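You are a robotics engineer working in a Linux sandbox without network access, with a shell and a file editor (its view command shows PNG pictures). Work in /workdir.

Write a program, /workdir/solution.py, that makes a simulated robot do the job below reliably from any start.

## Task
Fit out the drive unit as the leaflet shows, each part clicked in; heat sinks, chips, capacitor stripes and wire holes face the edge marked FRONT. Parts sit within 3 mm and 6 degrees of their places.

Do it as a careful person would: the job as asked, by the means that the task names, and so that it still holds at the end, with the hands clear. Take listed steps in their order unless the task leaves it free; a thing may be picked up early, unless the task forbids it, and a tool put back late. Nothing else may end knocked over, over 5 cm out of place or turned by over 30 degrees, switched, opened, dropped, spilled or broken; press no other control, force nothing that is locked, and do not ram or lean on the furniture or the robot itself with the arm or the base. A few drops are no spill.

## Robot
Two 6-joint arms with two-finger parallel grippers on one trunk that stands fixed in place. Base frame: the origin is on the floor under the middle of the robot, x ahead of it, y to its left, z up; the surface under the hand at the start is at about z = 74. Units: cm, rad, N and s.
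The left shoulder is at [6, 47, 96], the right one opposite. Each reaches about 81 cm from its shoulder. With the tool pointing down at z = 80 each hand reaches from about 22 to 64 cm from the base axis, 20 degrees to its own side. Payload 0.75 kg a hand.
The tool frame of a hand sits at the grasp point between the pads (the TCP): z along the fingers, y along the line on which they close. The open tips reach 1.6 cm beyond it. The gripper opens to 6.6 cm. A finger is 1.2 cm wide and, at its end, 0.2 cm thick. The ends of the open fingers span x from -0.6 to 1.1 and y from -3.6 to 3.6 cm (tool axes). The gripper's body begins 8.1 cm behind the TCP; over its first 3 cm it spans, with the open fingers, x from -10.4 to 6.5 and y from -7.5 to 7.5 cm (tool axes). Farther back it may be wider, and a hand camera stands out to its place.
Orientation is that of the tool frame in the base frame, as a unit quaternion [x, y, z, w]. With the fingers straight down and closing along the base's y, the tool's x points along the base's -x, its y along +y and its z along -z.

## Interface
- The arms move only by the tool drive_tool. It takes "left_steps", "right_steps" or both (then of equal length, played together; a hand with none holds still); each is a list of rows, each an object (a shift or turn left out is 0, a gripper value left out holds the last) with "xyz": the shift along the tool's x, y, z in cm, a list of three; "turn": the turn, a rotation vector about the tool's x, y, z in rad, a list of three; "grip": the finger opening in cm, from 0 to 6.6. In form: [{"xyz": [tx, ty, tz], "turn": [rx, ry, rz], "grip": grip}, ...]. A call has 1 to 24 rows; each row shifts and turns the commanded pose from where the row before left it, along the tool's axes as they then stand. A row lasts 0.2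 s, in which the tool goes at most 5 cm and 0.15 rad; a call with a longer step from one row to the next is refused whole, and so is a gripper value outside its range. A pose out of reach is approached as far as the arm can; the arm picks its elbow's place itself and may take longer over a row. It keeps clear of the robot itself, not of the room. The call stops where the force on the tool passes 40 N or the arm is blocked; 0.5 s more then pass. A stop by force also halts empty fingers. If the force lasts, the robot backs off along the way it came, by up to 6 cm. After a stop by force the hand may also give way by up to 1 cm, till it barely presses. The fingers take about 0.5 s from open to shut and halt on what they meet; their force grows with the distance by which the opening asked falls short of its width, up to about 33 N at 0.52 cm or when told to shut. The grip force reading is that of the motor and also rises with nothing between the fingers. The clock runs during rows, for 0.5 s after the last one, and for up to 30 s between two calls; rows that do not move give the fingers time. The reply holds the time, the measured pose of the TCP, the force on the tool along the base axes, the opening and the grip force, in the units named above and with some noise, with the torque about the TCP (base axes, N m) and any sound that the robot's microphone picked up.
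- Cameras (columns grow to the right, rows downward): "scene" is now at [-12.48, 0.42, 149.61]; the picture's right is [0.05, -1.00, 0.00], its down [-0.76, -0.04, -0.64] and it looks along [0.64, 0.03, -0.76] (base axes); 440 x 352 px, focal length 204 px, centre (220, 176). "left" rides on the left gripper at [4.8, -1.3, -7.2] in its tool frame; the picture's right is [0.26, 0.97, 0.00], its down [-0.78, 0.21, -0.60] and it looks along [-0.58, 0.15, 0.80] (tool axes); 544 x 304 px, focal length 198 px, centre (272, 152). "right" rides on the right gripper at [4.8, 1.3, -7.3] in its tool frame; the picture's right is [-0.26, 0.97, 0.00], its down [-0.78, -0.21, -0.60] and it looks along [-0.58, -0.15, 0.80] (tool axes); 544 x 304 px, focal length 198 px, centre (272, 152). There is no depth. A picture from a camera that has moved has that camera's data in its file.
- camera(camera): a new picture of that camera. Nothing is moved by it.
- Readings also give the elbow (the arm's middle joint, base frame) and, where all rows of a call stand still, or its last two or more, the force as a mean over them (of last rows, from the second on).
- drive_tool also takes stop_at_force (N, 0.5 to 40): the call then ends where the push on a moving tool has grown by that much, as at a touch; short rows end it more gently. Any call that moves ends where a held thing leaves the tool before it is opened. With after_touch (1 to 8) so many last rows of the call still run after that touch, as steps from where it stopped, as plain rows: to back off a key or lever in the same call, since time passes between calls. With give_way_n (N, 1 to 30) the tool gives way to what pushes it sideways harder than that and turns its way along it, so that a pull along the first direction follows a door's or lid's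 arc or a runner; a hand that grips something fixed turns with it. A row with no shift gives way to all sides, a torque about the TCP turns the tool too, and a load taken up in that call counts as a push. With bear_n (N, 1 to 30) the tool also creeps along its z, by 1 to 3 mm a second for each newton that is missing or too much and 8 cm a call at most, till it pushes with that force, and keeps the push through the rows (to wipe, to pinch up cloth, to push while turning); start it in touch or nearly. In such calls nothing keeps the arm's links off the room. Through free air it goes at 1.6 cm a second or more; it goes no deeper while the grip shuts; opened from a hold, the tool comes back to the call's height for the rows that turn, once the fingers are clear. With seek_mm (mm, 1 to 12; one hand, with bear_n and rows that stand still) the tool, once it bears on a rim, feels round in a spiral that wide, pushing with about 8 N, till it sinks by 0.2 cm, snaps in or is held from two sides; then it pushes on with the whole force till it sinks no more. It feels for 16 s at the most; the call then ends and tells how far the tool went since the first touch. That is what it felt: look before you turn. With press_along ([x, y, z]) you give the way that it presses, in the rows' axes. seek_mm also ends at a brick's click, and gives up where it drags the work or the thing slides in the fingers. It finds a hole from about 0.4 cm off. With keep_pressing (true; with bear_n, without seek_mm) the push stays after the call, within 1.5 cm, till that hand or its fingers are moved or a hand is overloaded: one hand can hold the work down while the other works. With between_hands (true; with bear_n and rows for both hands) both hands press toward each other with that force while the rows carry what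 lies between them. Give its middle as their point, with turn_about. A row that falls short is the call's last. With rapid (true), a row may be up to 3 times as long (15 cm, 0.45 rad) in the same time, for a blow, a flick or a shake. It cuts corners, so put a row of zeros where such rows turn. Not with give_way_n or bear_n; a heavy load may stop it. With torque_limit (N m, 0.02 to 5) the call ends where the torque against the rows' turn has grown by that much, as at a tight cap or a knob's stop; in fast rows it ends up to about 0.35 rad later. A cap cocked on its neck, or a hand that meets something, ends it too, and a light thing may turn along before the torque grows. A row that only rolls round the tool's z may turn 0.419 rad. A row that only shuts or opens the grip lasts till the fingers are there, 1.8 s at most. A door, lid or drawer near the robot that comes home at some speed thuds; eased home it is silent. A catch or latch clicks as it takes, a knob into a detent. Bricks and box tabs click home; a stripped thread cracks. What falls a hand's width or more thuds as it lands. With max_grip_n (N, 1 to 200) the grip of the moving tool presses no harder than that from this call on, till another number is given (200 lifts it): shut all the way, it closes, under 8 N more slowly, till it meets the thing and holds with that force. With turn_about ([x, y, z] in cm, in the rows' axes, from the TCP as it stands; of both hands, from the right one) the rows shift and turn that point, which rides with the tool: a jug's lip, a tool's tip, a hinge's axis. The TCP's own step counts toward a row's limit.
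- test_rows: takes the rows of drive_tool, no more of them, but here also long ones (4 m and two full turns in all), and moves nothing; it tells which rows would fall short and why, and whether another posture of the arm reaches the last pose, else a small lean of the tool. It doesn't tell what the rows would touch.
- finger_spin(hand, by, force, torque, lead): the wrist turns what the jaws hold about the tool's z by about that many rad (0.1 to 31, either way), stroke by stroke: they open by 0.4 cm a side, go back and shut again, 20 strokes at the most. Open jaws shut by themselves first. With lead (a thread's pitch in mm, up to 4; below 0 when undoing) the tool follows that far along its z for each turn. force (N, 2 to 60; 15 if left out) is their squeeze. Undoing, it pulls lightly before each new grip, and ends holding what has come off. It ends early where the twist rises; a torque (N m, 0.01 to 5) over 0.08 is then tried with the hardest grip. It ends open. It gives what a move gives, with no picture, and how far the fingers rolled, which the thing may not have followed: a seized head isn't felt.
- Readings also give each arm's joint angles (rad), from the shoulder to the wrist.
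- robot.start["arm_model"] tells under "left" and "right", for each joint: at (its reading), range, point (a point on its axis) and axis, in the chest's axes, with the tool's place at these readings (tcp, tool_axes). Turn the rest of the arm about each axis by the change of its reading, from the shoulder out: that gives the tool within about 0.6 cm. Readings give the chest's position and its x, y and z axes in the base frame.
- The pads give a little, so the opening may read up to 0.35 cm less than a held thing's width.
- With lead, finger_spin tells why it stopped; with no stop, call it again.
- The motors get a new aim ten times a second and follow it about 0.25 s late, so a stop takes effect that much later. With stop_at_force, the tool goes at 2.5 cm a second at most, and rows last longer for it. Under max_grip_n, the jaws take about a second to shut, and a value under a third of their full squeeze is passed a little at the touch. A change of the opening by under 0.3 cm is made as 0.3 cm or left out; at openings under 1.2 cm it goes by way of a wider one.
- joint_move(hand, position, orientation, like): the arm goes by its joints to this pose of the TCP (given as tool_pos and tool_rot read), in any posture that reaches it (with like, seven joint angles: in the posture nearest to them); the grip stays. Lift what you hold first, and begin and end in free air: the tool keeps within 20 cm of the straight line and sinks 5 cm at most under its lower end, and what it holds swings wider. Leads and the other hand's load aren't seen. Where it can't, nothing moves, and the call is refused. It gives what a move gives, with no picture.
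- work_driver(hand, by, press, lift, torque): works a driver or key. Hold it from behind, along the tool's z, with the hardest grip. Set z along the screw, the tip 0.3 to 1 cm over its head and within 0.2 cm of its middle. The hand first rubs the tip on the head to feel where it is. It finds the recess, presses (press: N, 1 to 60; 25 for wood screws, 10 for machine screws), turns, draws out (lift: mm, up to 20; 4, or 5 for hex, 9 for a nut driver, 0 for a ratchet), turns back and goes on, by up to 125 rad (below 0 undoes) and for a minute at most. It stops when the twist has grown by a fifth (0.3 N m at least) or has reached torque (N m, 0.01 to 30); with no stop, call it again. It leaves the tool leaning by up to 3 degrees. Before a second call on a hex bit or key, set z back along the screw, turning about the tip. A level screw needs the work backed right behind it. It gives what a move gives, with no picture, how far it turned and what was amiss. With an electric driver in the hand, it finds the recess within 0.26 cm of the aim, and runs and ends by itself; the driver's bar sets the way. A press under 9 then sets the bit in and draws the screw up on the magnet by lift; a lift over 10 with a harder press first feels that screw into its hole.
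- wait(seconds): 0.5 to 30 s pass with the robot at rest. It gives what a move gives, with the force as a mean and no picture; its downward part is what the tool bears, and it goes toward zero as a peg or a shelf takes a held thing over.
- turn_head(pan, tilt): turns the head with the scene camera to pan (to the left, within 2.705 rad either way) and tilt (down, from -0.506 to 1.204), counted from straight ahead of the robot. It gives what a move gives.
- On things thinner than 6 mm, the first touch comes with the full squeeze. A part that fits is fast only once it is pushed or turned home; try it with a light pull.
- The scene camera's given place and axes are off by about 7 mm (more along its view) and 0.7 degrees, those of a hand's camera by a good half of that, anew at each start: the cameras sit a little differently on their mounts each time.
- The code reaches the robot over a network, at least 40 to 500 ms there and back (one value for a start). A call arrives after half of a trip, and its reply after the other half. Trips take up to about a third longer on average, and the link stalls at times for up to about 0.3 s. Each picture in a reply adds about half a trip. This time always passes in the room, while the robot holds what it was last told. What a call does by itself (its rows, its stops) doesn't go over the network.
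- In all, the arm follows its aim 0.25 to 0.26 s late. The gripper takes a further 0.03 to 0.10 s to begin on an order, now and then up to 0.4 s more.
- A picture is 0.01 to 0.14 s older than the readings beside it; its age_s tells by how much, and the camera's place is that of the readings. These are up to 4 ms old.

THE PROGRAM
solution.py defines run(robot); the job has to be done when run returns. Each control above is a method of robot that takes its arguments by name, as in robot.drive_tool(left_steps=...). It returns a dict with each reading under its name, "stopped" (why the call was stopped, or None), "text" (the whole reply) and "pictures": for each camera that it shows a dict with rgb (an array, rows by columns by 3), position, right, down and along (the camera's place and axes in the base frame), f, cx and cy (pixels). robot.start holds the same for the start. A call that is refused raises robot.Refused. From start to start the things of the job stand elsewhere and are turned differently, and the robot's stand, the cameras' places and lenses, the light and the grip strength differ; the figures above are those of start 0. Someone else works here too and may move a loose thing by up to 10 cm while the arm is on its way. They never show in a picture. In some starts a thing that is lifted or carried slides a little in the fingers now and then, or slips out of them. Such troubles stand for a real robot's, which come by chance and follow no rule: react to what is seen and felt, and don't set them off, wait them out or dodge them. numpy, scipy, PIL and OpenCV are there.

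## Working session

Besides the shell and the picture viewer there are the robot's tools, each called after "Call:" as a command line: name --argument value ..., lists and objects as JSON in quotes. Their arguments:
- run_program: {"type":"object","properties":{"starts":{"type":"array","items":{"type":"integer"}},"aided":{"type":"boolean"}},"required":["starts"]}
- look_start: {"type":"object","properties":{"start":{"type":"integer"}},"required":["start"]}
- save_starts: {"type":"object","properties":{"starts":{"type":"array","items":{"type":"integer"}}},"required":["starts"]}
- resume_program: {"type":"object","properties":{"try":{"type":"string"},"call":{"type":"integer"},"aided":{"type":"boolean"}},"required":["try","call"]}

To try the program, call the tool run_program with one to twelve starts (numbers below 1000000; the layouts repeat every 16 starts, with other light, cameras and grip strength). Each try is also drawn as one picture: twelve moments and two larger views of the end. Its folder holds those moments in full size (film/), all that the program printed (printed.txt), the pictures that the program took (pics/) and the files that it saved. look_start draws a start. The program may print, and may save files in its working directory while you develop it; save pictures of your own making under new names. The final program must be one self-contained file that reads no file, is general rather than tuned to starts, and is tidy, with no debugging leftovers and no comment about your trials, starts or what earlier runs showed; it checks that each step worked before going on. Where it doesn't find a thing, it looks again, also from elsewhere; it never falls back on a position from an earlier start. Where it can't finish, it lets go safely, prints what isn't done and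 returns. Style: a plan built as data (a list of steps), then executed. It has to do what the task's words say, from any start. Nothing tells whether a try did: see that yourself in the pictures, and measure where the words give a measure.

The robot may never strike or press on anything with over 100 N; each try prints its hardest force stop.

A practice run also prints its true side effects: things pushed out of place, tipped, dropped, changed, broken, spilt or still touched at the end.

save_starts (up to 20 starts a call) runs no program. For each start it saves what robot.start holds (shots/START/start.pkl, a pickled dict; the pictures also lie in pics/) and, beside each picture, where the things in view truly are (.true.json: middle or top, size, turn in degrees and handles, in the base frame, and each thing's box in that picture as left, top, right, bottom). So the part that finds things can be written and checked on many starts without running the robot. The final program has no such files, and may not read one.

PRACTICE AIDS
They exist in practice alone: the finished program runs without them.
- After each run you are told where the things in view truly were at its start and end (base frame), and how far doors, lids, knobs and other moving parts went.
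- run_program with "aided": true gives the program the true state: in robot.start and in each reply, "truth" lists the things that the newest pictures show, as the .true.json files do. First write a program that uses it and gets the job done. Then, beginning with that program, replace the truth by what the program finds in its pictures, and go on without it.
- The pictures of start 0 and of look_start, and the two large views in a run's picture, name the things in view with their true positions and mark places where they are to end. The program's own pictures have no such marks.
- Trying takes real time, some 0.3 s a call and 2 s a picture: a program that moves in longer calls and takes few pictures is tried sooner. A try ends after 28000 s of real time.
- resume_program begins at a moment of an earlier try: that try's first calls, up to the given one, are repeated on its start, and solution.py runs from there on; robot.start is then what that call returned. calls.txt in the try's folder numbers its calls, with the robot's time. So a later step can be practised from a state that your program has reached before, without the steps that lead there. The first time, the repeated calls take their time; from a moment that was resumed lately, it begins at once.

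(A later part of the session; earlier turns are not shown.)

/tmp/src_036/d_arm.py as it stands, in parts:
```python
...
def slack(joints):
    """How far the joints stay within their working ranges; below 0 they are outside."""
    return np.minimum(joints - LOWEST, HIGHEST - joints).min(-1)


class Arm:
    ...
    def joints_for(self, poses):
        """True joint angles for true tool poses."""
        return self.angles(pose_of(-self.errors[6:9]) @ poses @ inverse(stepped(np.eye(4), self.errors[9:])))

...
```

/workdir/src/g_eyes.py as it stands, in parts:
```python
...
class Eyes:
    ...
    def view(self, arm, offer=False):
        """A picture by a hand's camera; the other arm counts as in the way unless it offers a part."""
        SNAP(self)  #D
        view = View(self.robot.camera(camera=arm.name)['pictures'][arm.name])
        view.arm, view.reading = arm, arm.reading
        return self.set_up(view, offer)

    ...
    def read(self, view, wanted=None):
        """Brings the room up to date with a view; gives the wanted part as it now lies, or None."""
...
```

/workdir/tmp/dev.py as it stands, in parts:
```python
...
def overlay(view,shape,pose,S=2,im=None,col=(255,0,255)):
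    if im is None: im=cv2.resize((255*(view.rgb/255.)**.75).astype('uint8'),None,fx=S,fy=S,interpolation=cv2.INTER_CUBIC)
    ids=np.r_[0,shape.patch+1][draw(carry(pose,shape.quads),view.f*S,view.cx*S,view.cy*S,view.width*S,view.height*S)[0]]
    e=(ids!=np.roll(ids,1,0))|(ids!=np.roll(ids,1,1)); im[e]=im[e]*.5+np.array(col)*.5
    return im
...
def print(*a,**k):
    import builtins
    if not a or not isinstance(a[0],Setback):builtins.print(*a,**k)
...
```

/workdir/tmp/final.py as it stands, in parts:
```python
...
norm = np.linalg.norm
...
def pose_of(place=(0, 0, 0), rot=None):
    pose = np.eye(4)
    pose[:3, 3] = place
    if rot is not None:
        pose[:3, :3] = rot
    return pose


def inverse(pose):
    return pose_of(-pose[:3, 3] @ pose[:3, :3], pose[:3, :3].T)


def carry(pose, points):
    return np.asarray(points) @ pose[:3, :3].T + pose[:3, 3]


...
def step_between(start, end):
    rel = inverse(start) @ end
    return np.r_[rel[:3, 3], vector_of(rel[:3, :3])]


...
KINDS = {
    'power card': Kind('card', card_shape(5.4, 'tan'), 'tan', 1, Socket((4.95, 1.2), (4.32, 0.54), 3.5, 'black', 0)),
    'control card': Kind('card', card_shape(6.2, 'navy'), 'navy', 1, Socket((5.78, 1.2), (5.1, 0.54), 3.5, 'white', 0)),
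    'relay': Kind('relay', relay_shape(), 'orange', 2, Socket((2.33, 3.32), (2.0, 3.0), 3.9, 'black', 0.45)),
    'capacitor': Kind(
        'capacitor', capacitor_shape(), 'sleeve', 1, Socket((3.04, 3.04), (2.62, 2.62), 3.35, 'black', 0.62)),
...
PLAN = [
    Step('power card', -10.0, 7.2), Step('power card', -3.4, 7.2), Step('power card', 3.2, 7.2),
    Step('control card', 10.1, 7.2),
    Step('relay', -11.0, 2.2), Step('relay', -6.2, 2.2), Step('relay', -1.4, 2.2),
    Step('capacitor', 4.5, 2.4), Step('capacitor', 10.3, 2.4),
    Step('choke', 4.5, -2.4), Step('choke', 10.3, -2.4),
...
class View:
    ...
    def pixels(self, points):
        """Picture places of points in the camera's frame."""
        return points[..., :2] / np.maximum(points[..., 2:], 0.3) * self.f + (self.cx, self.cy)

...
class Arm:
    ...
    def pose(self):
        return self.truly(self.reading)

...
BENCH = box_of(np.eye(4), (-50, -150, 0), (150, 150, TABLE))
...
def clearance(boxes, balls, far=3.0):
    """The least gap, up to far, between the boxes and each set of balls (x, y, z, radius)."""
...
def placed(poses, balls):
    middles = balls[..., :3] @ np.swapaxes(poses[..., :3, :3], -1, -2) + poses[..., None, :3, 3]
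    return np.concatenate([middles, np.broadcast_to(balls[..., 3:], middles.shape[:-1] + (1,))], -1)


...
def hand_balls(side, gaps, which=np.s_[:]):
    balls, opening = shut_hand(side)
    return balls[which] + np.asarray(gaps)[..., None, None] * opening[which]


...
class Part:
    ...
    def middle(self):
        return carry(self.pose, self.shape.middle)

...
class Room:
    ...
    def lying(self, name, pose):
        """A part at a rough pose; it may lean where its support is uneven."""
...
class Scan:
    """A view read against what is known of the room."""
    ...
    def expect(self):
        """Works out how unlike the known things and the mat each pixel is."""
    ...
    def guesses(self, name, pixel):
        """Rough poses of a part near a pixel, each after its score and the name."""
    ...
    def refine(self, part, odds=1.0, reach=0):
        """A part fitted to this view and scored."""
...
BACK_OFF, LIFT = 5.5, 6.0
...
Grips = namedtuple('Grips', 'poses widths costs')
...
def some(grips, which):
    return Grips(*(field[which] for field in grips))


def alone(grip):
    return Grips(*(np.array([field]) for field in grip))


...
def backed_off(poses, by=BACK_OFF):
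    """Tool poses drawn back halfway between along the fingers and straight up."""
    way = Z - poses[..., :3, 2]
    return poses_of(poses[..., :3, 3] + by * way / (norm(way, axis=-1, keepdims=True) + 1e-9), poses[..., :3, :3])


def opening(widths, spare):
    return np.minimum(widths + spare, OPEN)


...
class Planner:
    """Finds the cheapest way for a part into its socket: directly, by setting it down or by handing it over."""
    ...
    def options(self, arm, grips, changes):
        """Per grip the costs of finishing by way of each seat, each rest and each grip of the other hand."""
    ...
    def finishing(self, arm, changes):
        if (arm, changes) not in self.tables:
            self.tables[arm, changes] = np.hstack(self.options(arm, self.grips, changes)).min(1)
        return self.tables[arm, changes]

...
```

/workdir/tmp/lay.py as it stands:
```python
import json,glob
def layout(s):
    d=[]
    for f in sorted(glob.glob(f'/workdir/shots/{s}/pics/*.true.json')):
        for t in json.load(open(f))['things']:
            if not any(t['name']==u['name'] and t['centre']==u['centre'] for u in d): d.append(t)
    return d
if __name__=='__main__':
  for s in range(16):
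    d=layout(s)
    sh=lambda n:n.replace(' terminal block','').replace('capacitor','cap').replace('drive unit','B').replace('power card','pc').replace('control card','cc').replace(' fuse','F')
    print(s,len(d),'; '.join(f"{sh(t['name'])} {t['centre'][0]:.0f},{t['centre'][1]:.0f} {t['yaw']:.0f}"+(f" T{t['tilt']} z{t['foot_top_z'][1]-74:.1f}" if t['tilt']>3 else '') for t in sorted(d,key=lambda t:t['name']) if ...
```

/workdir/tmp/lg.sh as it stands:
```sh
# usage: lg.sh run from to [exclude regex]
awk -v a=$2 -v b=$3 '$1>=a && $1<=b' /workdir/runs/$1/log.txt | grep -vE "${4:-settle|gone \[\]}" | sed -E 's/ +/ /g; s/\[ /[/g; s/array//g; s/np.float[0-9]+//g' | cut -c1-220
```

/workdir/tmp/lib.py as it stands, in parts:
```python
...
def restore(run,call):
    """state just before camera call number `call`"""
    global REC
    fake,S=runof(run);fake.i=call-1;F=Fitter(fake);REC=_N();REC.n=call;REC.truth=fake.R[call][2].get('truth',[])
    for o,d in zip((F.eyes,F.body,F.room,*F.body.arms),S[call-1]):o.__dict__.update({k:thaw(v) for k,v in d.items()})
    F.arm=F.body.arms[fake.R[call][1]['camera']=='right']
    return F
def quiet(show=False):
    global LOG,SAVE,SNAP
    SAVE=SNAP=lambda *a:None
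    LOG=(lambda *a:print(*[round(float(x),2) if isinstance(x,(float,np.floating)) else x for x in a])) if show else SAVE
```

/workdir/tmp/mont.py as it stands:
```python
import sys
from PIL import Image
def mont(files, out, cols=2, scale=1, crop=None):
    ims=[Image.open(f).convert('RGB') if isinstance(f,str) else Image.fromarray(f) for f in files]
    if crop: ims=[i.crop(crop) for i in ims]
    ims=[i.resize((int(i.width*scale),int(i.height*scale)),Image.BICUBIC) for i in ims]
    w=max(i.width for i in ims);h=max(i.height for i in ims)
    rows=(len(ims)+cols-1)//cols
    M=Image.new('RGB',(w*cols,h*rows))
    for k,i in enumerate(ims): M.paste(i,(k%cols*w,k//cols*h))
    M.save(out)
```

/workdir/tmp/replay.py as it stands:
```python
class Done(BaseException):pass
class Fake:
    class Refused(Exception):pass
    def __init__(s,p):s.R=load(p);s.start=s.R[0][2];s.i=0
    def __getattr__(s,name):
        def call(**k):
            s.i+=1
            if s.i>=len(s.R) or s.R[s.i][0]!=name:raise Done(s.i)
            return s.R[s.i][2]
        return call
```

```bash
cd /workdir && cat > tmp/t182.py <<'E'
exec(open('tmp/lib.py').read())
run=sys.argv[1];name=sys.argv[2];place=np.array(eval(sys.argv[3]));ims=[]
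for c in map(int,sys.argv[4].split(',')):
    F=restore(run,c);quiet();v=F.eyes.view(F.arm)
    F.room.parts=[p for p in F.room.parts if norm(p.middle-place)>3]
    s=Scan(v,F.room);s.expect();px=v.pixels(carry(inverse(v.pose),place))
    rough=sorted(s.guesses(name,px),key=lambda g:-g[0])
    ps=[s.refine(F.room.lying(name,g[2]),0.9) for g in rough[:4]]
    print(c,F.arm.name,[(int(g[0]),round(p.match,2),round(float(p.gain),1),p.middle.round(1).tolist(),p.pose[2,:3].round(1).tolist()) for g,p in zip(rough,ps)][:3])
    p=max(ps,key=lambda p:p.match)
    x,y=np.clip(px.astype(int),80,(464,224))
    a=cv2.resize(v.rgb,None,fx=2,fy=2)
    o=overlay(v,p.shape,inverse(v.pose)@p.pose)
    m=lambda z:cv2.resize(np.dstack([np.uint8(z*50)]*3),None,fx=2,fy=2)
    ims.append(np.hstack([i[2*y-160:2*y+160,2*x-160:2*x+160] for i in(a,o,m(s.ground),m(s.misfits[KINDS[name].paint]))]))
cv2.imwrite('tmp/a.png',np.vstack(ims)[...,::-1])
E
python3 tmp/t182.py 037_start182 'control card' '(34,14.2,74.3)' 233,236,241,246
```

```text
233 right [(15937, 0.72, 3.6, [33.8, 14.5, 74.1], [-0.0, -1.0, -0.0]), (14280, 0.16, 1.7, [34.0, 10.8, 76.3], [0.0, -0.0, 1.0]), (14130, 0.55, 2.9, [33.8, 14.1, 74.1], [0.0, 1.0, -0.0])]
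236 left [(5219, 0.48, 1.6, [34.0, 14.1, 74.0], [0.1, -1.0, -0.0]), (3717, 0.5, 1.5, [34.0, 14.1, 73.9], [0.2, -1.0, 0.0]), (3534, 0.48, 1.6, [34.0, 14.1, 74.0], [0.1, -1.0, -0.0])]
241 left [(21143, 0.49, 3.2, [34.0, 14.1, 74.3], [0.0, -1.0, -0.0]), (16939, 0.49, 3.2, [34.0, 14.1, 74.3], [0.0, -1.0, -0.0]), (16670, 0.37, 2.5, [34.0, 14.1, 74.1], [-0.0, 1.0, -0.0])]
246 left [(1605, 0.53, 0.5, [33.9, 14.2, 74.2], [0.0, -1.0, -0.1]), (44, 0.17, 0.1, [34.5, 15.5, 76.4], [0.0, 0.0, 1.0]), (-33, 0.53, 0.5, [33.9, 14.2, 74.2], [0.0, -1.0, -0.1])]
```

View /workdir/tmp/a.png

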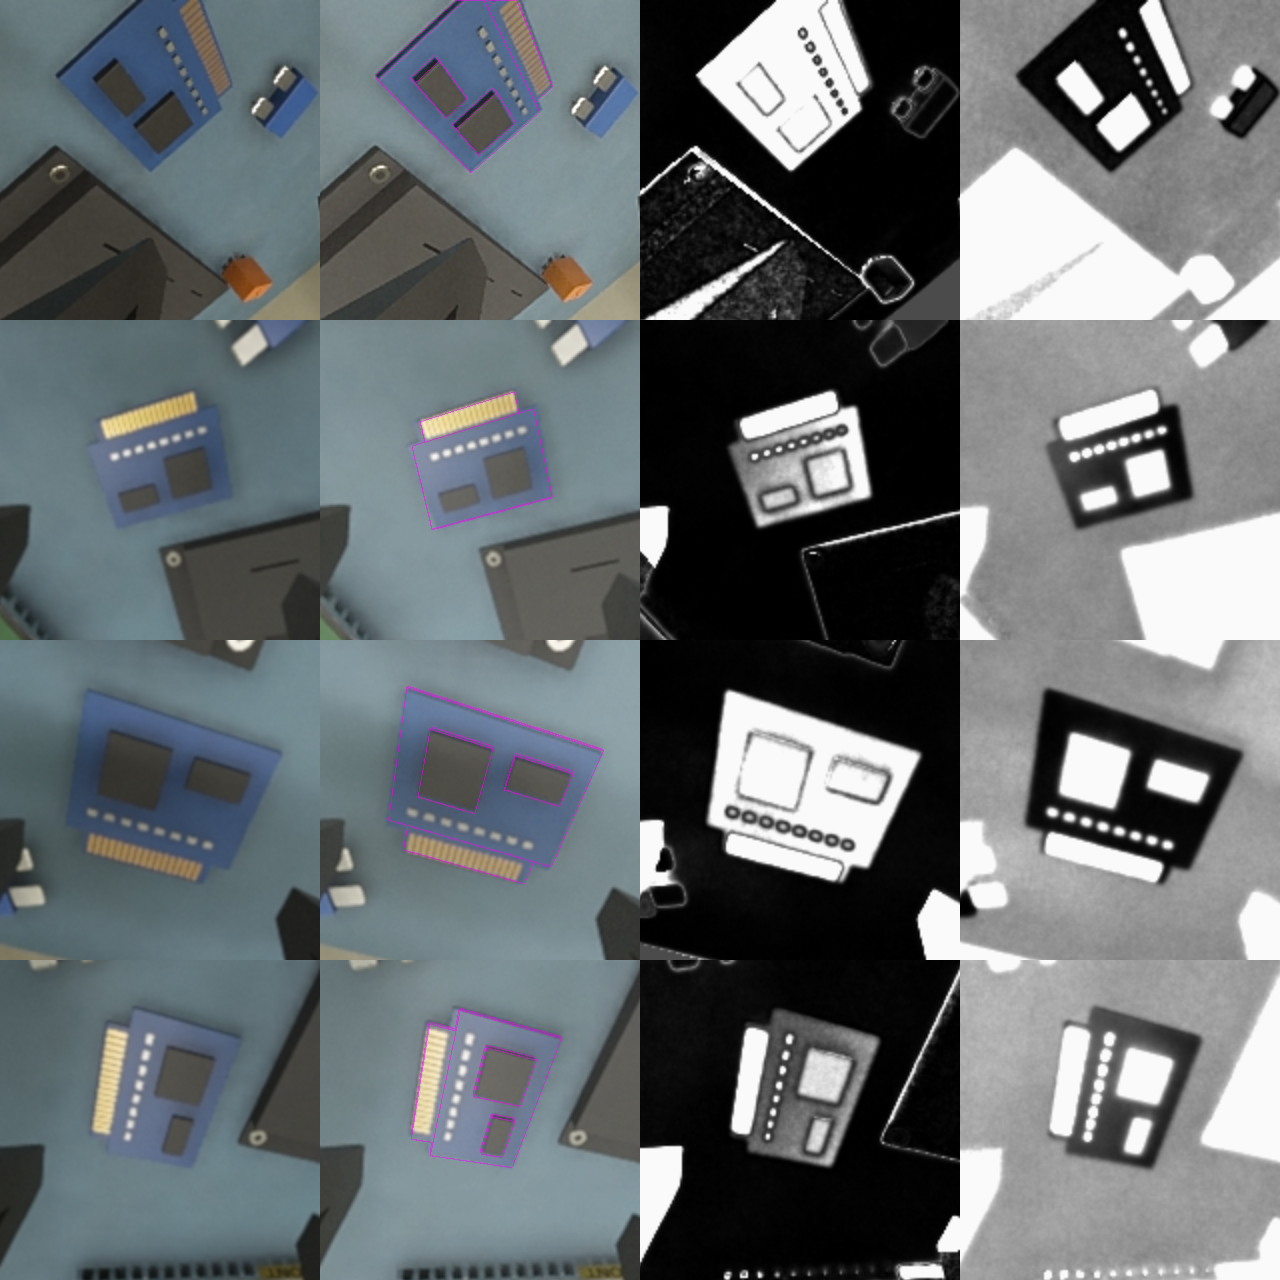

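```bash
cd /workdir && grep -n "^def card_shape" -A28 src/b_things.py; cat src/h_plan.py
```

```text
5:def card_shape(length, paint):
6-    shape = Shape()
7-    shape.box(0, 0, (length, 0.24), 1.0, 5.2, paint)
8-    shape.box(0, 0, (length - 1.4, 0.24), 0, 1.0, paint)
9-    if paint == 'tan':
10-        shape.box(0, -0.245, (4.2, 0.25), 1.9, 5.0, 'fin', 'white')
11-        for x in np.linspace(-2.03, 2.03, 9):
12-            shape.box(x, -0.745, (0.16, 0.75), 1.9, 5.0, 'fin', 'white')
13-    else:
14-        shape.box(-1.19, -0.27, (1.98, 0.3), 2.25, 4.38, 'black')
15-        shape.box(1.48, -0.27, (1.9, 0.3), 3.3, 4.38, 'black')
16-    return shape.done(0.012)
17-
18-
19-def relay_shape():
20-    shape = Shape()
21-    shape.box(0, 0, (1.8, 2.8), 0.6, 3.6, 'orange')
22-    for x, y in itertools.product((-0.46, 0.46), (-0.92, 0.92)):
23-        shape.box(x, y, (0.5, 0.1), 0, 0.6, 'steel')
24-    return shape.done()
25-
26-
27-def capacitor_shape():
28-    shape = Shape()
29-    rings = (1.23, 0), (1.23, 3.86), (1.12, 3.98), (0.98, 3.98)
30-    loops = np.array([np.roll(circle(0, 0, radius, z, 16), 5, 0) for radius, z in rings])
31-    # The first two faces are the stripe.
32-    loops[:, 0], loops[:, 2] = loops[:, 0] @ rot_z(2.3 * DEG), loops[:, 2] @ rot_z(-2.3 * DEG)
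33-    loops[:2, :3, :2] *= 1.028
# ---------------------------------------------------------------- choosing grips and routes

# Tool poses in a part's frame, the widths that the fingers meet and what speaks against each grip.
Grips = namedtuple('Grips', 'poses widths costs')
# The skew is the turn that the shutting fingers give the part.
Pick = namedtuple('Pick', 'cost part arm skew grip')
SET_DOWN, HAND_OVER = 2.5, 3.0
ROUND = ('capacitor', 'choke')
# A board with a socket beyond the easy reach of both arms is drawn nearer, by so much at most.
EASY_REACH, MOST_TOW = 69.0, 3.6


def some(grips, which):
    return Grips(*(field[which] for field in grips))


def alone(grip):
    return Grips(*(np.array([field]) for field in grip))


def pinches_of(kind):
    """Where a part can be pinched: the line on which the fingers close, the point, the width and a cost."""
    (x, y, z), middle = kind.shape.high - kind.shape.low, kind.shape.middle
    if kind.sort == 'card':
        edges = [(X, (0, 0, 4.0), x, 2.5), (X, (0, 0, 2.8), x, 2.7), (Z, (0, 0, z / 2), z, 3)]
        ends = [(Y, (side * 1.6, middle[1], height), y, cost)
                for side in (-1, 1) for height, cost in ((3.9, 0.8), (2.8, 1.9))]
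        return [(Y, (0, middle[1], 3.9), y, 0)] + edges + ends
    if kind.sort == 'relay':
        return [(X, (0, 0, 2.5), x, 0), (Y, (0, 0, 2.5), y, 0.1), (X, (0, 0, 1.4), x, 0.5), (Y, (0, 0, 1.4), y, 0.5)]
    if kind.sort == 'capacitor':
        around = [(rot_z(a * DEG) @ X, (0, 0, 2.6), x, 0) for a in range(0, 180, 15)]
        return around + [(X, (0, 0, 1.1), x, 1), (Z, middle, z, 1)]
    if kind.sort == 'choke':
        around = [(rot_z(a * DEG) @ X, (0, 0, 1.75), 2.7, 0.5 * (a % 90 > 0)) for a in np.arange(0, 180, 22.5)]
        return around + [(Z, middle, z, 2)]
    if kind.sort == 'fuse':
        return [(Y, (0, 0, 2.45), y, 0), (X, (0, 0, 2.25), x, 0.3), (X, (0, 0, 1.6), x, 1.2), (X, (0, 0, 2.85), x, 1.2),
                (Z, (0.8, 0, z / 2), z, 3.5), (Z, (-0.8, 0, z / 2), z, 3.5)]
    return [(Y, (0, 0, 1.8), y, 0), (X, (0, 0, 1.8), x, 0.1), (Z, middle, z, 1)]


def grips_for(pinches, shallow=False, every=7.5):
    """The grips at these pinches from all sides; shallow ones take only the very tips of the fingers."""
    grips = []
    for (line, point, width, cost), angle, flip in itertools.product(pinches, np.arange(0, 360, every) * DEG, (1, -1)):
        along = rot_of(line * angle) @ (X if line[2] else -Z)
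        rot = np.c_[np.cross(flip * line, along), flip * line, along]
        for depth in (0.5, 0.2, -0.05) if shallow else (0.5, -0.05) if cost > 2 else (0.5,):
            grips.append((pose_of(point + depth * along - rot @ TIP, rot), width, cost + 4.5 * (0.5 - depth) ** 2))
    return Grips(*map(np.array, zip(*grips)))


@lru_cache(None)
def grips_of(name):
    return grips_for(pinches_of(KINDS[name]), KINDS[name].sort == 'fuse')


def stands_round(part):
    """Whether a part is round and upright, so that the shutting fingers do not turn it."""
    return part.kind.sort in ROUND and part.pose[2, 2] > 0.9


def scant_grips(part):
    """More grips on a part as it lies, also with the very tips of the fingers, and as high up as its sides are even."""
    up, spins = part.pose[2, :3], (-7, 0, 7) if stands_round(part) else (0,)
    top = (part.shape.corners @ up).max() - 0.65 if stands_round(part) or part.kind.sort not in ROUND else -np.inf
    return grips_for([(rot_z(spin * DEG) @ line, point + up * max(top - up @ point, 0), width, cost) for spin in spins
                      for line, point, width, cost in pinches_of(part.kind) if abs(line @ up) < 0.5], True, 3.75)


def backed_off(poses, by=BACK_OFF):
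    """Tool poses drawn back halfway between along the fingers and straight up."""
    way = Z - poses[..., :3, 2]
    return poses_of(poses[..., :3, 3] + by * way / (norm(way, axis=-1, keepdims=True) + 1e-9), poses[..., :3, :3])


def opening(widths, spare):
    return np.minimum(widths + spare, OPEN)


def squeeze(room, least, enough, most):
    """A cost that grows up to most as the room shrinks from enough to least, and is endless below that."""
    return np.where(room < least, np.inf, most * ((enough - room) / (enough - least)).clip(0) ** 2)


def inverses(poses):
    rots = np.swapaxes(poses[..., :3, :3], -1, -2)
    return poses_of(-(rots @ poses[..., :3, 3:])[..., 0], rots)


def finger_gaps(poses, widths, others):
    """How far fingers at these poses and widths stay from those of a hand at the origin, as both open and shut."""
    gaps = []
    for spare in (0, 1.2):
        x, y, z, _ = placed(poses, hand_balls(1, widths + spare, TIPS)).T
        back, out = 1.6 - z, np.abs(y) - others / 2
        sides = [-back, x - 0.735 - 0.22 * back, -0.215 - 0.333 * back - x, out - 0.75 - 0.403 * back, -out]
        gaps.append(np.max(sides, 0).min(0, initial=np.inf))
    return np.minimum(*gaps)


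def sharing_costs(side, givers, takers):
    """What speaks against two hands holding a part at once, for each pair of grips."""
    costs = np.full((len(givers.poses), len(takers.poses)), np.inf, 'f')
    bodies = placed(takers.poses, hand_balls(-side, 0, BODY))
    for row, pose, width in zip(costs, givers.poses, givers.widths):
        room = gap_between(bodies, placed(pose, hand_balls(side, 0, BODY)))
        able = np.flatnonzero((room > 1) & (takers.poses[:, :3, 2] @ pose[:3, 2] < 0.45))
        relative, widths = inverse(pose) @ takers.poses[able], takers.widths[able]
        tips = np.minimum(finger_gaps(relative, widths, width), finger_gaps(inverses(relative), width, widths))
        row[able] = squeeze(room[able], 1, 4, 1) + squeeze(tips, 0.3, 0.9, 3)
    return costs


class Planner:
    """Finds the cheapest way for a part into its socket: directly, by setting it down or by handing it over."""

    def __init__(self, body, step, whim=0.0):
        self.body, self.room, self.kind = body, body.room, KINDS[step.part]
        grips = grips_of(step.part)
        self.grips = grips._replace(costs=grips.costs + whim * body.chance.random(len(grips.costs)))
        self.seats = self.room.board @ seat_of(step) @ twins_of(self.kind)
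        self.boxes, self.tables, self.trim = self.room.boxes(), {}, 0.0

    @cached_property
    def rests(self):
        """Poses in which the part can be set down on a free spot."""
        grid = np.array([(x, y, TABLE + 1, 0) for x in range(29, 56, 2) for y in range(-40, 41, 2)])
        grid = grid[clearance([box for box in self.boxes if box is not BENCH], grid[:, None], 5) > 4.2, :3]
        spots = np.unique(cdist([(32, 0), (46, 0), (32, 14), (32, -14), (36, 30)], grid[:, :2]).argmin(1))
        shape, sort = self.kind.shape, self.kind.sort
        faces = (2, 4) if sort in ('card', 'fuse') else (0,) if sort == 'capacitor' else (0, 2, 3)
        rots = [rot_z(yaw * DEG) @ FACES[face] for face in faces for yaw in range(0, 360, 30)]
        heights = [TABLE - ((shape.quads - shape.middle) @ rot[2]).min() for rot in rots]
        return np.array([pose_of((*spot[:2], height) - rot @ shape.middle, rot)
                         for spot in grid[spots] for rot, height in zip(rots, heights)])

    def stances(self, arm, grips, places, boxes, lean, which=np.s_[:], trim=0.0):
        """What speaks against each grip (columns) on the part in each place (rows); trim cuts the gripper's margin."""
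        poses = (places[:, None] @ grips.poses).reshape(-1, 4, 4)
        costs = np.full(len(poses), np.inf)
        able = np.flatnonzero(poses[:, 2, 2] < -0.2)
        able = able[slack(arm.joints_for(poses[able])) > -0.012 * trim]
        poses, widths = poses[able], grips.widths[able % len(grips.widths)]
        way = np.array([poses, backed_off(poses, 2), backed_off(poses), pose_of(LIFT * Z) @ poses])
        joints = arm.joints_for(way)
        hands = placed(way, hand_balls(arm.side, opening(widths, 0.7), which))
        hands[:, :, BODY, 3] -= trim
        low = hands[0, :, :, 2] - hands[0, :, :, 3] - TABLE
        things = [box for box in boxes if box is not BENCH]
        costs[able] = (lean * np.arccos(-poses[:, 2, 2].clip(-1)) ** 2 + 0.4 * poses[:, 2, :3] @ arm.mount[:3, 2] + 0.4
                       + squeeze(slack(joints).min(0), -0.03, 0.2, 1)
                       + squeeze(-np.ptp(joints, axis=0).max(-1), -1, -0.4, 1)
                       + squeeze(low.min(1), 0.05, 0.3, 0.5) + squeeze(low[:, BODY].min(1), 0, 2, 0.7)
                       + squeeze(clearance(things, hands, 0.7).min(0), -0.35, 0.7, 5)
                       + squeeze(clearance(boxes, link_balls(arm, joints[0]), 1.5), 0, 1.5, 1))
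        for snag in self.room.snags:
            alike = (poses[:, :3, :3] * snag[:3, :3]).sum((1, 2)) - 2.5
            costs[able] += 3 * alike.clip(0) * (norm((poses - snag)[:, :3, 3], axis=1) < 2.5)
        return costs.reshape(len(places), -1)

    def options(self, arm, grips, changes):
        """Per grip the costs of finishing by way of each seat, each rest and each grip of the other hand."""
        cameras = (grips.poses @ arm.mount)[:, :3, 3]
        hidden = 2 * foot_hidden(self.kind.shape, cameras) ** 2
        if self.kind.sort == 'capacitor':
            hidden = 2 * hidden + 2.5 * stripe_hidden(cameras)
        # A hand that leans far over cocks the part in its socket.
        cocking = 25 * (grips.poses[:, 2, 2] + 0.61).clip(0, 0.2)
        tables = [(self.stances(arm, grips, self.seats, self.boxes, 2.5) + hidden + cocking).T]
        if changes:
            again = np.min([(self.resting(hand, self.grips) + self.finishing(hand, changes - 1)).min(1)
                            for hand in self.body.arms], 0)
            tables.append(SET_DOWN + self.resting(arm, grips).T + again + 10 * (self.kind.sort == 'card'))
            later = self.finishing(self.body.other(arm), changes - 1)
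            best = np.argsort(later)[:min(np.isfinite(later).sum(), 160)]
            tables.append(np.full((len(grips.poses), len(later)), np.inf))
            tables[2][:, best] = HAND_OVER + later[best] + sharing_costs(-arm.side, some(self.grips, best), grips).T
        return [table + grips.costs[:, None] for table in tables]

    def resting(self, arm, grips):
        if grips is not self.grips:
            # Fingers that took the part off the ground may reach the mat a little before it does.
            return self.stances(arm, grips, pose_of(0.35 * Z) @ self.rests, self.boxes, 1.0, np.s_[:17])
        if arm not in self.tables:
            self.tables[arm] = self.stances(arm, grips, self.rests, self.boxes, 1.0, np.s_[:17])
        return self.tables[arm]

    def finishing(self, arm, changes):
        if (arm, changes) not in self.tables:
            self.tables[arm, changes] = np.hstack(self.options(arm, self.grips, changes)).min(1)
        return self.tables[arm, changes]

    def picking(self, part, arm, pose, grips):
        return self.stances(arm, grips, pose[None], self.room.boxes(part), 1.0, trim=self.trim)[0]

    def pick_cost(self, part, arm, pose, grip):
        return self.picking(part, arm, pose, alone(grip))[0]

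    def picks(self, part, grips, skews):
        """For each arm and each skew, what speaks against each grip on a part."""
        return [(part, arm, skew, self.picking(part, arm, part.turned(skew), grips) + 2 * (skew != 0) + 10 * abs(skew))
                for arm in self.body.arms for skew in ([0] if stands_round(part) else skews)]

    def plain_pick(self, parts, skews=(0,)):
        """The pick from which the way to the socket is cheapest."""
        picks = [pick for part in parts for pick in self.picks(part, self.grips, skews)]
        if len(skews) == 1 and min(costs.min() for *_, costs in picks) > 3.5:
            return self.plain_pick(parts, np.arange(-36, 37, 9) * DEG)
        for changes, enough in enumerate((4, 9, 14, np.inf)):
            totals = np.array([costs + self.finishing(arm, changes) for _, arm, _, costs in picks])
            if totals.min() < enough:
                which, grip = np.unravel_index(totals.argmin(), totals.shape)
                LOG(' plan', changes, totals.min(), 'pick', picks[which][3][grip], 'skew', picks[which][2] / DEG, picks[which][1].name, gname(self.grips, grip))  #D
                return Pick(picks[which][3][grip], *picks[which][:3], some(self.grips, grip))
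        return Pick(np.inf, None, None, None, None)

    def scant_picks(self, part):
        """Picks for a part that is hard to get at; they need only get it to a free spot."""
        grips = scant_grips(part)
        for *pick, costs in self.picks(part, grips, np.arange(-36, 37, 6) * DEG):
            yield Pick((costs + grips.costs).min() + 2, *pick, some(grips, (costs + grips.costs).argmin()))

    def best_pick(self, parts):
        pick = self.plain_pick(parts)
        for trim, enough in ((0, 5), (0.7, np.inf), (1.4, np.inf)):
            if pick.cost >= enough:
                self.trim = trim
                pick = min(pick, *itertools.chain(*map(self.scant_picks, parts)), key=lambda pick: pick.cost)
                LOG(' scant', trim, pick.cost, 'pick', pick.cost, 'skew', pick.skew and pick.skew / DEG, pick.arm and (pick.arm.name, gname(pick.grip)))  #D
        if np.isinf(pick.cost):
            for part in parts:
                part.hopeless = True
            raise Setback(f'no hand gets at the {parts[0].name}')
        return pick

    def best_move(self, arm, presses, offers):
        """What to do with the part in a hand: 'seat' or 'rest' with its pose there, or 'pass' with that and a grip.

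        The presses and the offers to the other hand that have failed with this hold speak against more of them.
        """
        grip, doubts = Grips(inverse(arm.hold), arm.gap + 0.1, 0), (presses ** 3, 0, offers ** 2)
        for changes, enough in enumerate((3.5, 8.5, 13.5, np.inf)):
            costs = np.hstack(list(map(np.add, self.options(arm, alone(grip), changes), doubts)))[0]
            for i in np.argsort(costs)[:12]:
                if costs[i] >= enough:
                    break
                LOG(' move', changes, costs[i], i)  #D
                if i < len(self.seats):
                    return 'seat', inverse(self.room.board) @ self.seats[i]
                i -= len(self.seats)
                if i < len(self.rests):
                    return 'rest', self.rests[i]
                taken = some(self.grips, i - len(self.rests))
                pose = self.meeting(arm, grip, taken)
                if pose is not None:
                    return 'pass', pose, taken
        return 'rest', self.any_rest(arm)

    def tow_shift(self, towed):
        """The shift that brings the empty sockets within easy reach, given the shift so far; or None."""
        room, shoulders = self.room, [arm.shoulder[:2] for arm in self.body.arms]
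        sockets = carry(room.board, [(step.x, step.y, 0) for step in PLAN if step not in room.filled])
        beside = [part for part in room.parts if room.off_board(part.middle) > 0]
        things = [box for part in beside for box in boxes_of(part.kind, part.pose)]
        tray = [] if room.tray is None else [box_of(room.tray, TRAY.low, TRAY.high)]
        plate = np.array([(x, y, 0.4, 0) for x in np.linspace(-14, 14, 21) for y in np.linspace(-9.7, 9.7, 15)])

        def reach(shift):
            return cdist((sockets + shift)[:, :2], shoulders).min(1).max()

        def cost(shift):
            balls = placed(shifted(room.board, shift), plate)
            return (max(reach(shift), EASY_REACH - 2.5) + 0.1 * norm(shift)
                    - 0.4 * clearance(things, balls, 1.5) - 5 * clearance(tray, balls, 0.7))

        shifts = [rot_z(a * DEG) @ X * share * MOST_TOW - towed for a in range(0, 360, 10) for share in (0.7, 1)]
        shift = min(shifts, key=cost) if reach(0) > EASY_REACH else None
        return shift if shift is not None and reach(shift) < reach(0) - 1.2 else None

    def best_tow(self, shift):
        """The arm, and the grip on an empty socket, by which to shift the board."""
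        sockets = [(step, KINDS[step.part].socket) for step in PLAN if step not in self.room.filled]
        grips = grips_for([(line, (step.x, step.y, socket.top - 0.3), width, 2 * (3.9 - socket.top))
                           for step, socket in sockets for line, width in zip((X, Y), socket.outer) if width < 4])
        lever = np.abs(grips.poses[:, :3, 3] @ self.room.board[:3, :3].T @ np.cross(shift, Z)) / norm(shift)
        costs = np.vstack([self.stances(arm, grips, self.room.board[None], self.boxes, 2.5) for arm in self.body.arms])
        which, grip = np.unravel_index((costs + grips.costs + 0.7 * lever).argmin(), costs.shape)
        LOG(' tow', shift, which, costs[which, grip], lever[grip], gname(grips, grip))  #D
        return self.body.arms[which], some(grips, grip)

    def any_rest(self, arm):
        """A pose in which the held part touches the mat at a free spot, with the fingers pointing down."""
        spot = min(self.rests[:, :3, 3], key=lambda spot: abs(norm(spot[:2] - arm.shoulder[:2]) - 42))
        pose = pose_of(spot, DOWN @ arm.hold[:3, :3])
        return shifted(pose, (TABLE - carry(pose, self.kind.shape.quads)[..., 2].min()) * Z)

    def meeting(self, giver, given, taken):
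        """A pose of the part in which both hands reach their grips, or None."""
        chance, taker, count = self.body.chance, self.body.other(giver), 9000
        boxes, places = self.boxes + [CLUTTER], chance.uniform((26, -24, 81), (50, 24, 96), (count, 3))
        poses = poses_of(places, Rotation.from_quat(chance.normal(size=(count, 4))).as_matrix())
        for spread in (1, 0.4, 0):
            costs = np.zeros(len(poses))
            for back, (arm, grip) in itertools.product((0, BACK_OFF), ((giver, given), (taker, taken))):
                hands = poses @ grip.poses @ pose_of(-back * Z)
                joints = arm.joints_for(hands)
                able = slack(joints) > 0.05
                poses, hands, joints = poses[able], hands[able], joints[able]
                balls = np.concatenate([placed(hands, hand_balls(arm.side, 3, np.s_[:17])), link_balls(arm, joints)], 1)
                costs = (costs[able] + squeeze(slack(joints), 0, 0.4, 1) + 0.03 * (joints[:, [3, 5]] ** 2).sum(1)
                         + squeeze(clearance(boxes, balls, 4), 2, 4, 0.5))
            middles = poses[:, :3, :3] @ self.kind.shape.middle + poses[:, :3, 3]
            costs += (0.05 * (middles[:, 2] - TABLE) + 0.06 * (30 - middles[:, 0]).clip(0)
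                      + 0.2 * (4 - self.room.off_board(middles)).clip(0, 6)
                      + squeeze(clearance(boxes, placed(poses, part_balls(self.kind.shape))), 2, 3, 0.5))
            if not np.isfinite(costs).any():
                return None
            best = poses[np.argsort(costs)[:10]]
            nudges = chance.normal(0, spread, (80, 1, 6)) * (np.arange(80) > 0)[:, None, None]
            rots = Rotation.from_rotvec(0.2 * nudges[:, 0, 3:]).as_matrix()
            poses = (best @ poses_of(3 * nudges[..., :3], rots[:, None])).reshape(-1, 4, 4)
        LOG(' meeting', costs.min(), best[0][:3, 3])  #D
        return best[0]
```

```bash
cd /workdir && cat > tmp/t183.py <<'E'
exec(open('tmp/lib.py').read())
F=restore('037_start182',223);quiet(True);arm=F.arm
P=Planner(F.body,PLAN[3])
grip=Grips(inverse(arm.hold),arm.gap+.1,0)
for ch in (0,1,2):print([t.min() for t in P.options(arm,alone(grip),ch)])
d=[norm(step_between(g,grip.poses)*(1,1,1,5,5,5)) for g in P.grips.poses];i=np.argmin(d);g=some(P.grips,i)
print(step_between(g.poses,grip.poses),g.widths,grip.widths)
for ch in (0,1,2):print([t.min() for t in P.options(arm,alone(g),ch)])
for G in (g,grip):
    poses=P.seats@G.poses
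    way=np.array([poses,backed_off(poses,2),backed_off(poses),pose_of(LIFT*Z)@poses]);j=arm.joints_for(way)
    print(slack(j).ravel(),j[0],clearance([b for b in P.boxes if b is not BENCH],placed(way,hand_balls(arm.side,opening(np.array([G.widths]),.7))),.7).ravel())
for a in F.body.arms:
    for ch in (0,1,2):
        f=P.finishing(a,ch);print(a.name,ch,np.sort(f)[:5],np.isfinite(f).sum())
E
python3 tmp/t183.py; grep -n "^def slack" -A12 src/d_arm.py; grep -n "def joints_for" -A32 src/d_arm.py
```

```text
[np.float64(inf)]
[np.float64(inf), np.float64(inf), np.float64(inf)]
[np.float64(inf), np.float64(inf), np.float64(inf)]
[ 0.07 -0.01  0.18 -0.01  0.03  0.01] 6.1256 6.1899999999999995
[np.float64(4.885172248890408)]
[np.float64(4.885172248890408), np.float64(inf), np.float64(inf)]
[np.float64(4.885172248890408), np.float64(inf), np.float64(inf)]
[0.1  0.15 0.21 0.01] [[-1.01  1.29  0.47 -0.22  0.9   0.43]] [0.29 0.7  0.7  0.7 ]
[ 0.04  0.09  0.15 -0.09] [[-1.01  1.32  0.4  -0.19  0.95  0.41]] [0.27 0.7  0.7  0.7 ]
left 0 [4.84 4.89 5.35 5.35 5.46] 35
left 1 [4.68 4.68 4.68 4.68 4.68] 793
left 2 [4.68 4.68 4.68 4.68 4.68] 793
right 0 [0.09 0.09 0.16 0.16 0.24] 235
right 1 [0.09 0.09 0.16 0.16 0.24] 599
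right 2 [0.09 0.09 0.16 0.16 0.24] 928
34:def slack(joints):
35-    """How far the joints stay within their working ranges; below 0 they are outside."""
36-    return np.minimum(joints - LOWEST, HIGHEST - joints).min(-1)
37-
38-
39-class Arm:
40-    """One arm. Poses are true ones, except aim and reading, which are as the motors count."""
41-
42-    def __init__(self, name, start):
43-        self.name, self.side = name, 1 if name == 'left' else -1
44-        self.shoulder = np.array([6.0, 47.0 * self.side, 96.0])
45-        self.errors = np.zeros(len(ARM_SPREADS))
46-        self.note(start)
79:    def joints_for(self, poses):
80-        """True joint angles for true tool poses."""
81-        return self.angles(pose_of(-self.errors[6:9]) @ poses @ inverse(stepped(np.eye(4), self.errors[9:])))
82-
83-    def counted(self, joints):
84-        """The pose that the motors count at true joint angles."""
85-        return self.links(joints - self.errors[:6])[2]
86-
87-    def truly(self, reading, errors=None):
88-        errors = self.errors if errors is None else errors
89-        return stepped(shifted(self.links(self.angles(reading) + errors[:6])[2], errors[6:9]), errors[9:])
90-
91-    @property
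92-    def pose(self):
93-        return self.truly(self.reading)
94-
95-    @property
96-    def joints(self):
97-        return self.angles(self.reading) + self.errors[:6]
98-
99-    @property
100-    def lead(self):
101-        """How far the joints are commanded ahead of their readings, beyond their play."""
102-        return self.angles(self.aim) - self.angles(self.reading) - self.strain
103-
104-    def slopes(self, point):
105-        """How a point of the hand moves with each joint."""
106-        places = self.links(self.joints + 1e-4 * np.eye(7, 6, -1))[2][:, :3] @ np.r_[point, 1]
107-        return (places[1:] - places[0]).T / 1e-4
108-
109-    def change_for(self, point, shift):
110-        """Joint changes that shift a point of the hand a little and spare the joints with much friction."""
111-        slopes = self.slopes(point)[:len(shift)]
```

```bash
cd /workdir && sh tmp/lg.sh 037_start174 365 384 | cut -c1-190; echo ...; grep -E "blob.*relay" runs/037_start174/log.txt | sed 's/array//g;s/  */ /g' | cut -c1-170 | awk '$1>365' | head -20; echo ...; sh tmp/lg.sh 037_start174 930 1035 | grep -vE " (board|tray) " | cut -c1-170 | head -70; for d in runs/0{29,31,32,35}_start*; do grep -A1 "STEP.*control" $d/log.txt | grep plan; done | grep -oE "close\[[^]]*\]" | sed 's/-//g;s/  */ /g;s/\[ /[/' | sort | uniq -c
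```

```text
365 628 STEP Step(part='relay', x=-1.4, y=2.2) cpu 60.37
367 634 look at [36.2 21.34 75.5 ] 0
369 637 tray 0.83 [-0.06 0.18 -0.01 0.47 -0.15 -0.26]
369 637 blob [36.42 21.71 75.5 ] ('relay', ([36.13, 21.51, 76.22]), 'up', ([0.01, 0. , 1. ]), 0.9, 4.3, 3)
369 637 plan 0 3.6 pick 0.98 skew 0.0 left close[-1. 0. 0.] along[0. -0.71 -0.71] tip[0. -0.4 2.1]
371 643 tray 0.67 [0.04 -0.13 -0.08 0.17 0.14 0.63]
371 643 wanted None
371 643 SETBACK the relay is not where it was
372 646 look at [36.13 21.51 75.81] 0
374 650 board 0.67 9.02 [0.04 -0.08 0.12 -0.4 -0.51 0.33]
374 650 tray 0.65 [0.06 -0.03 0.05 0.18 -0.07 -0.39]
376 653 look at [36.53 21.18 75.5 ] 1
378 659 board 0.62 8.83 [-0.04 -0.09 0.14 -0.5 -0.45 0.15]
378 659 tray 0.94 [-0.03 -0.14 -0.19 0.17 -0.33 0.12]
378 659 look at [46.84 32.88 76.8 ] 0
380 662 tray 0.41 [0.05 0.24 0.28 0.99 0.13 -0.28]
380 662 look at [33.15 3.22 75.5 ] 0
382 665 blob [32.45 4.29 75.5 ] ('5-way terminal block', ([33.49, 3.69, 75.29]), 'up', ([-0. , -0.02, 1. ]), 0.78, 1.9, 2)
382 665 look at [34. 44. 75.5] 0
384 671 tray 0.68 [-0.06 0.24 0.13 0.15 0.68 -0.03]
384 671 look at [48. 44. 75.5] 0
...
369 637 blob [36.42 21.71 75.5 ] ('relay', ([36.13, 21.51, 76.22]), 'up', ([0.01, 0. , 1. ]), 0.9, 4.3, 3)
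758 1354 blob [35.33 23.07 75.5 ] ('relay', ([36.32, 21.43, 75.84]), 'up', ([-0. , 0.01, 1. ]), 0.89, 2.7, 2)
...
930 1623 STEP Step(part='blue fuse', x=-11.0, y=-2.5) cpu 152.31
930 1623 plan 1 4.99 pick 0.81 skew 0.0 left close[1. 0. 0.] along[0. -0.79 -0.61] tip[0. 0. 2.3]
933 1639 wanted None
933 1639 SETBACK the blue fuse is not where it was
934 1641 look at [42.94 42.47 74.43] 0
936 1645 blob [56.58 33.89 76.8 ] ('power card', ([51.63, 34.29, 78.56]), 'up', ([-0.99, 0.11, -0.01]), 0.74, 1.8, 2)
936 1645 blob [46.49 36.97 75.9 ] None
936 1645 look at [41.35 48.69 75.5 ] 0
938 1648 blob [41.21 48.81 75.5 ] ('blue fuse', ([41.51, 49.72, 74.48]), 'up', ([-0., 1., -0.]), 0.94, 2.6, 1)
938 1648 plan 1 5.56 pick 1.15 skew 0.0 left close[1. 0. 0.] along[0. -0.79 -0.61] tip[0. 0. 2.3]
941 1663 wanted None
941 1663 blob [42.45 37.5 75.9 ] ('power card', ([44.41, 38.46, 77.4 ]), 'up', ([-1. , -0. , -0.01]), 0.61, 1.1, 1)
941 1663 SETBACK the blue fuse is not where it was
942 1666 look at [41.51 49.72 74.43] 0
945 1674 look at [40.91 48.52 75.5 ] 1
948 1682 blob [40.31 36.99 75.9 ] None
948 1682 look at [42.14 41.52 75.5 ] 0
950 1685 blob [40.87 36.06 76.8 ] ('power card', ([42.95, 36.54, 77.89]), 'up', ([0. , 0.1, -1. ]), 0.82, 1.1, 2)
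952 1691 look at [38.76 48.41 75.5 ] 1
954 1693 blob [38.83 36.64 75.9 ] None
954 1693 blob [39.4 35.97 76.8 ] None
954 1693 look at [46.25 32.46 76.8 ] 0
956 1697 blob [52.94 36.71 75.5 ] None
956 1697 look at [38.7 0.16 78.9 ] 0
958 1701 look at [60.58 -13.09 75.5 ] 0
961 1709 look at [55.89 19.02 76.8 ] 0
963 1713 look at [34. 44. 75.5] 0
965 1717 look at [48. 44. 75.5] 0
967 1720 blob [41.37 49.29 75.5 ] ('blue fuse', ([41.44, 49.72, 74.5 ]), 'up', ([-0., 1., -0.]), 0.94, 3.9, 1)
967 1720 plan 1 5.83 pick 1.11 skew 0.0 left close[1. 0. 0.] along[0. -0.79 -0.61] tip[0. 0. 2.3]
971 1738 wanted None
971 1738 SETBACK the blue fuse is not where it was
972 1741 look at [41.44 49.72 74.43] 0
975 1748 look at [40.9 48.48 75.5 ] 1
980 1762 look at [38.8 48.4 75.5] 1
982 1764 look at [46.29 32.43 76.8 ] 0
984 1767 look at [38.89 0.18 78.9 ] 0
986 1771 look at [60.58 -13.09 75.5 ] 0
989 1779 look at [34. 44. 75.5] 0
991 1782 look at [48. 44. 75.5] 0
993 1785 look at [34. -44. 75.5] 0
995 1789 look at [48. -44. 75.5] 0
997 1792 look at [43.57 4.83 77.4 ] 0
999 1796 look at [53.53 5.74 77.4 ] 0
1001 1799 look at [44.39 -4.13 77.4 ] 0
1004 1808 look at [54.35 -3.22 77.4 ] 0
1006 1810 look at [45.22 -13.1 77.4 ] 0
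1008 1813 look at [55.17 -12.18 77.4 ] 0
1010 1816 look at [24. 48. 75.5] 0
1012 1819 look at [56. 48. 75.5] 0
1014 1824 blob [41.92 49.36 75.5 ] ('blue fuse', ([41.36, 49.74, 74.41]), 'up', ([0. , 1. , 0.01]), 0.83, 4.1, 1)
1014 1824 plan 1 6.18 pick 1.06 skew 0.0 left close[1. 0. 0.] along[0. -0.79 -0.61] tip[0. 0. 2.3]
1018 1841 wanted None
1018 1841 SETBACK the blue fuse is not where it was
1019 1843 look at [41.36 49.74 74.43] 0
1021 1849 blob [41.07 49.22 75.5 ] ('blue fuse', ([41.42, 49.72, 74.51]), 'up', ([-0., 1., -0.]), 0.91, 3.4, 1)
1021 1849 plan 1 5.64 pick 1.07 skew 0.0 left close[1. 0. 0.] along[0. -0.79 -0.61] tip[0. 0. 2.3]
1024 1863 wanted None
1024 1863 SETBACK the blue fuse is not where it was
1025 1866 look at [41.42 49.72 74.42] 0
1028 1873 blob [41.18 49.48 75.5 ] ('blue fuse', ([41.44, 49.73, 74.52]), 'up', ([-0., 1., -0.]), 0.91, 4.0, 1)
1028 1873 blob [54.42 37.51 75.5 ] None
1028 1873 plan 1 5.61 pick 1.15 skew 0.0 left close[1. 0. 0.] along[0. -0.79 -0.61] tip[0. 0. 2.3]
1031 1886 wanted ('blue fuse', 0.89, 1.9, ([-0.02, -0.04, -0.14, -0.02, -0.01, -0.6 ]), 1)
1031 1886 cost 1.15 0.79 sunk 0.05
     45 close[0. 1. 0.]
      3 close[1. 0. 0.]
```

```bash
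cd /workdir && cat > tmp/t174.py <<'E'
exec(open('tmp/lib.py').read())
run=sys.argv[1];ims=[]
for c in map(int,sys.argv[2].split(',')):
    F=restore(run,c);quiet();v=F.eyes.view(F.arm)
    s=Scan(v,F.room);s.expect()
    m=lambda z:np.dstack([np.uint8(z*50)]*3)
    k=m(s.misfits['mat']);k[...,0]=np.where(s.known,k[...,0],120)
    ims.append(np.hstack([v.rgb,m(s.ground),k]))
    red, green, blue = (few := v.rgb[::3, ::3].reshape(-1, 3).astype('f')).T
    b=few[(blue > 1.15 * red) & (blue < 2 * red) & (green > 1.08 * red) & (blue > green) & (blue > 70)]
    b2=few[(blue > 1.1 * red) & (blue < 2 * red) & (green > 1.08 * red) & (blue > .93*green) & (blue > 70)]
    print(c,len(b),np.median(b,0) if len(b) else 0,len(b2),np.median(b2,0))
cv2.imwrite('tmp/a.png',np.vstack(ims)[...,::-1])
E
python3 tmp/t174.py 037_start174 371,374,376,941,945
```

```text
371 28 [104.  121.5 122.5] 5148 [107. 124. 122.]
374 125 [ 92. 110. 111.] 6309 [ 92. 109. 108.]Traceback (most recent call last):
  File "/workdir/tmp/t174.py", line 4, in <module>
    F=restore(run,c);quiet();v=F.eyes.view(F.arm)
  File "<string>", line 42, in restore
KeyError: 375
```

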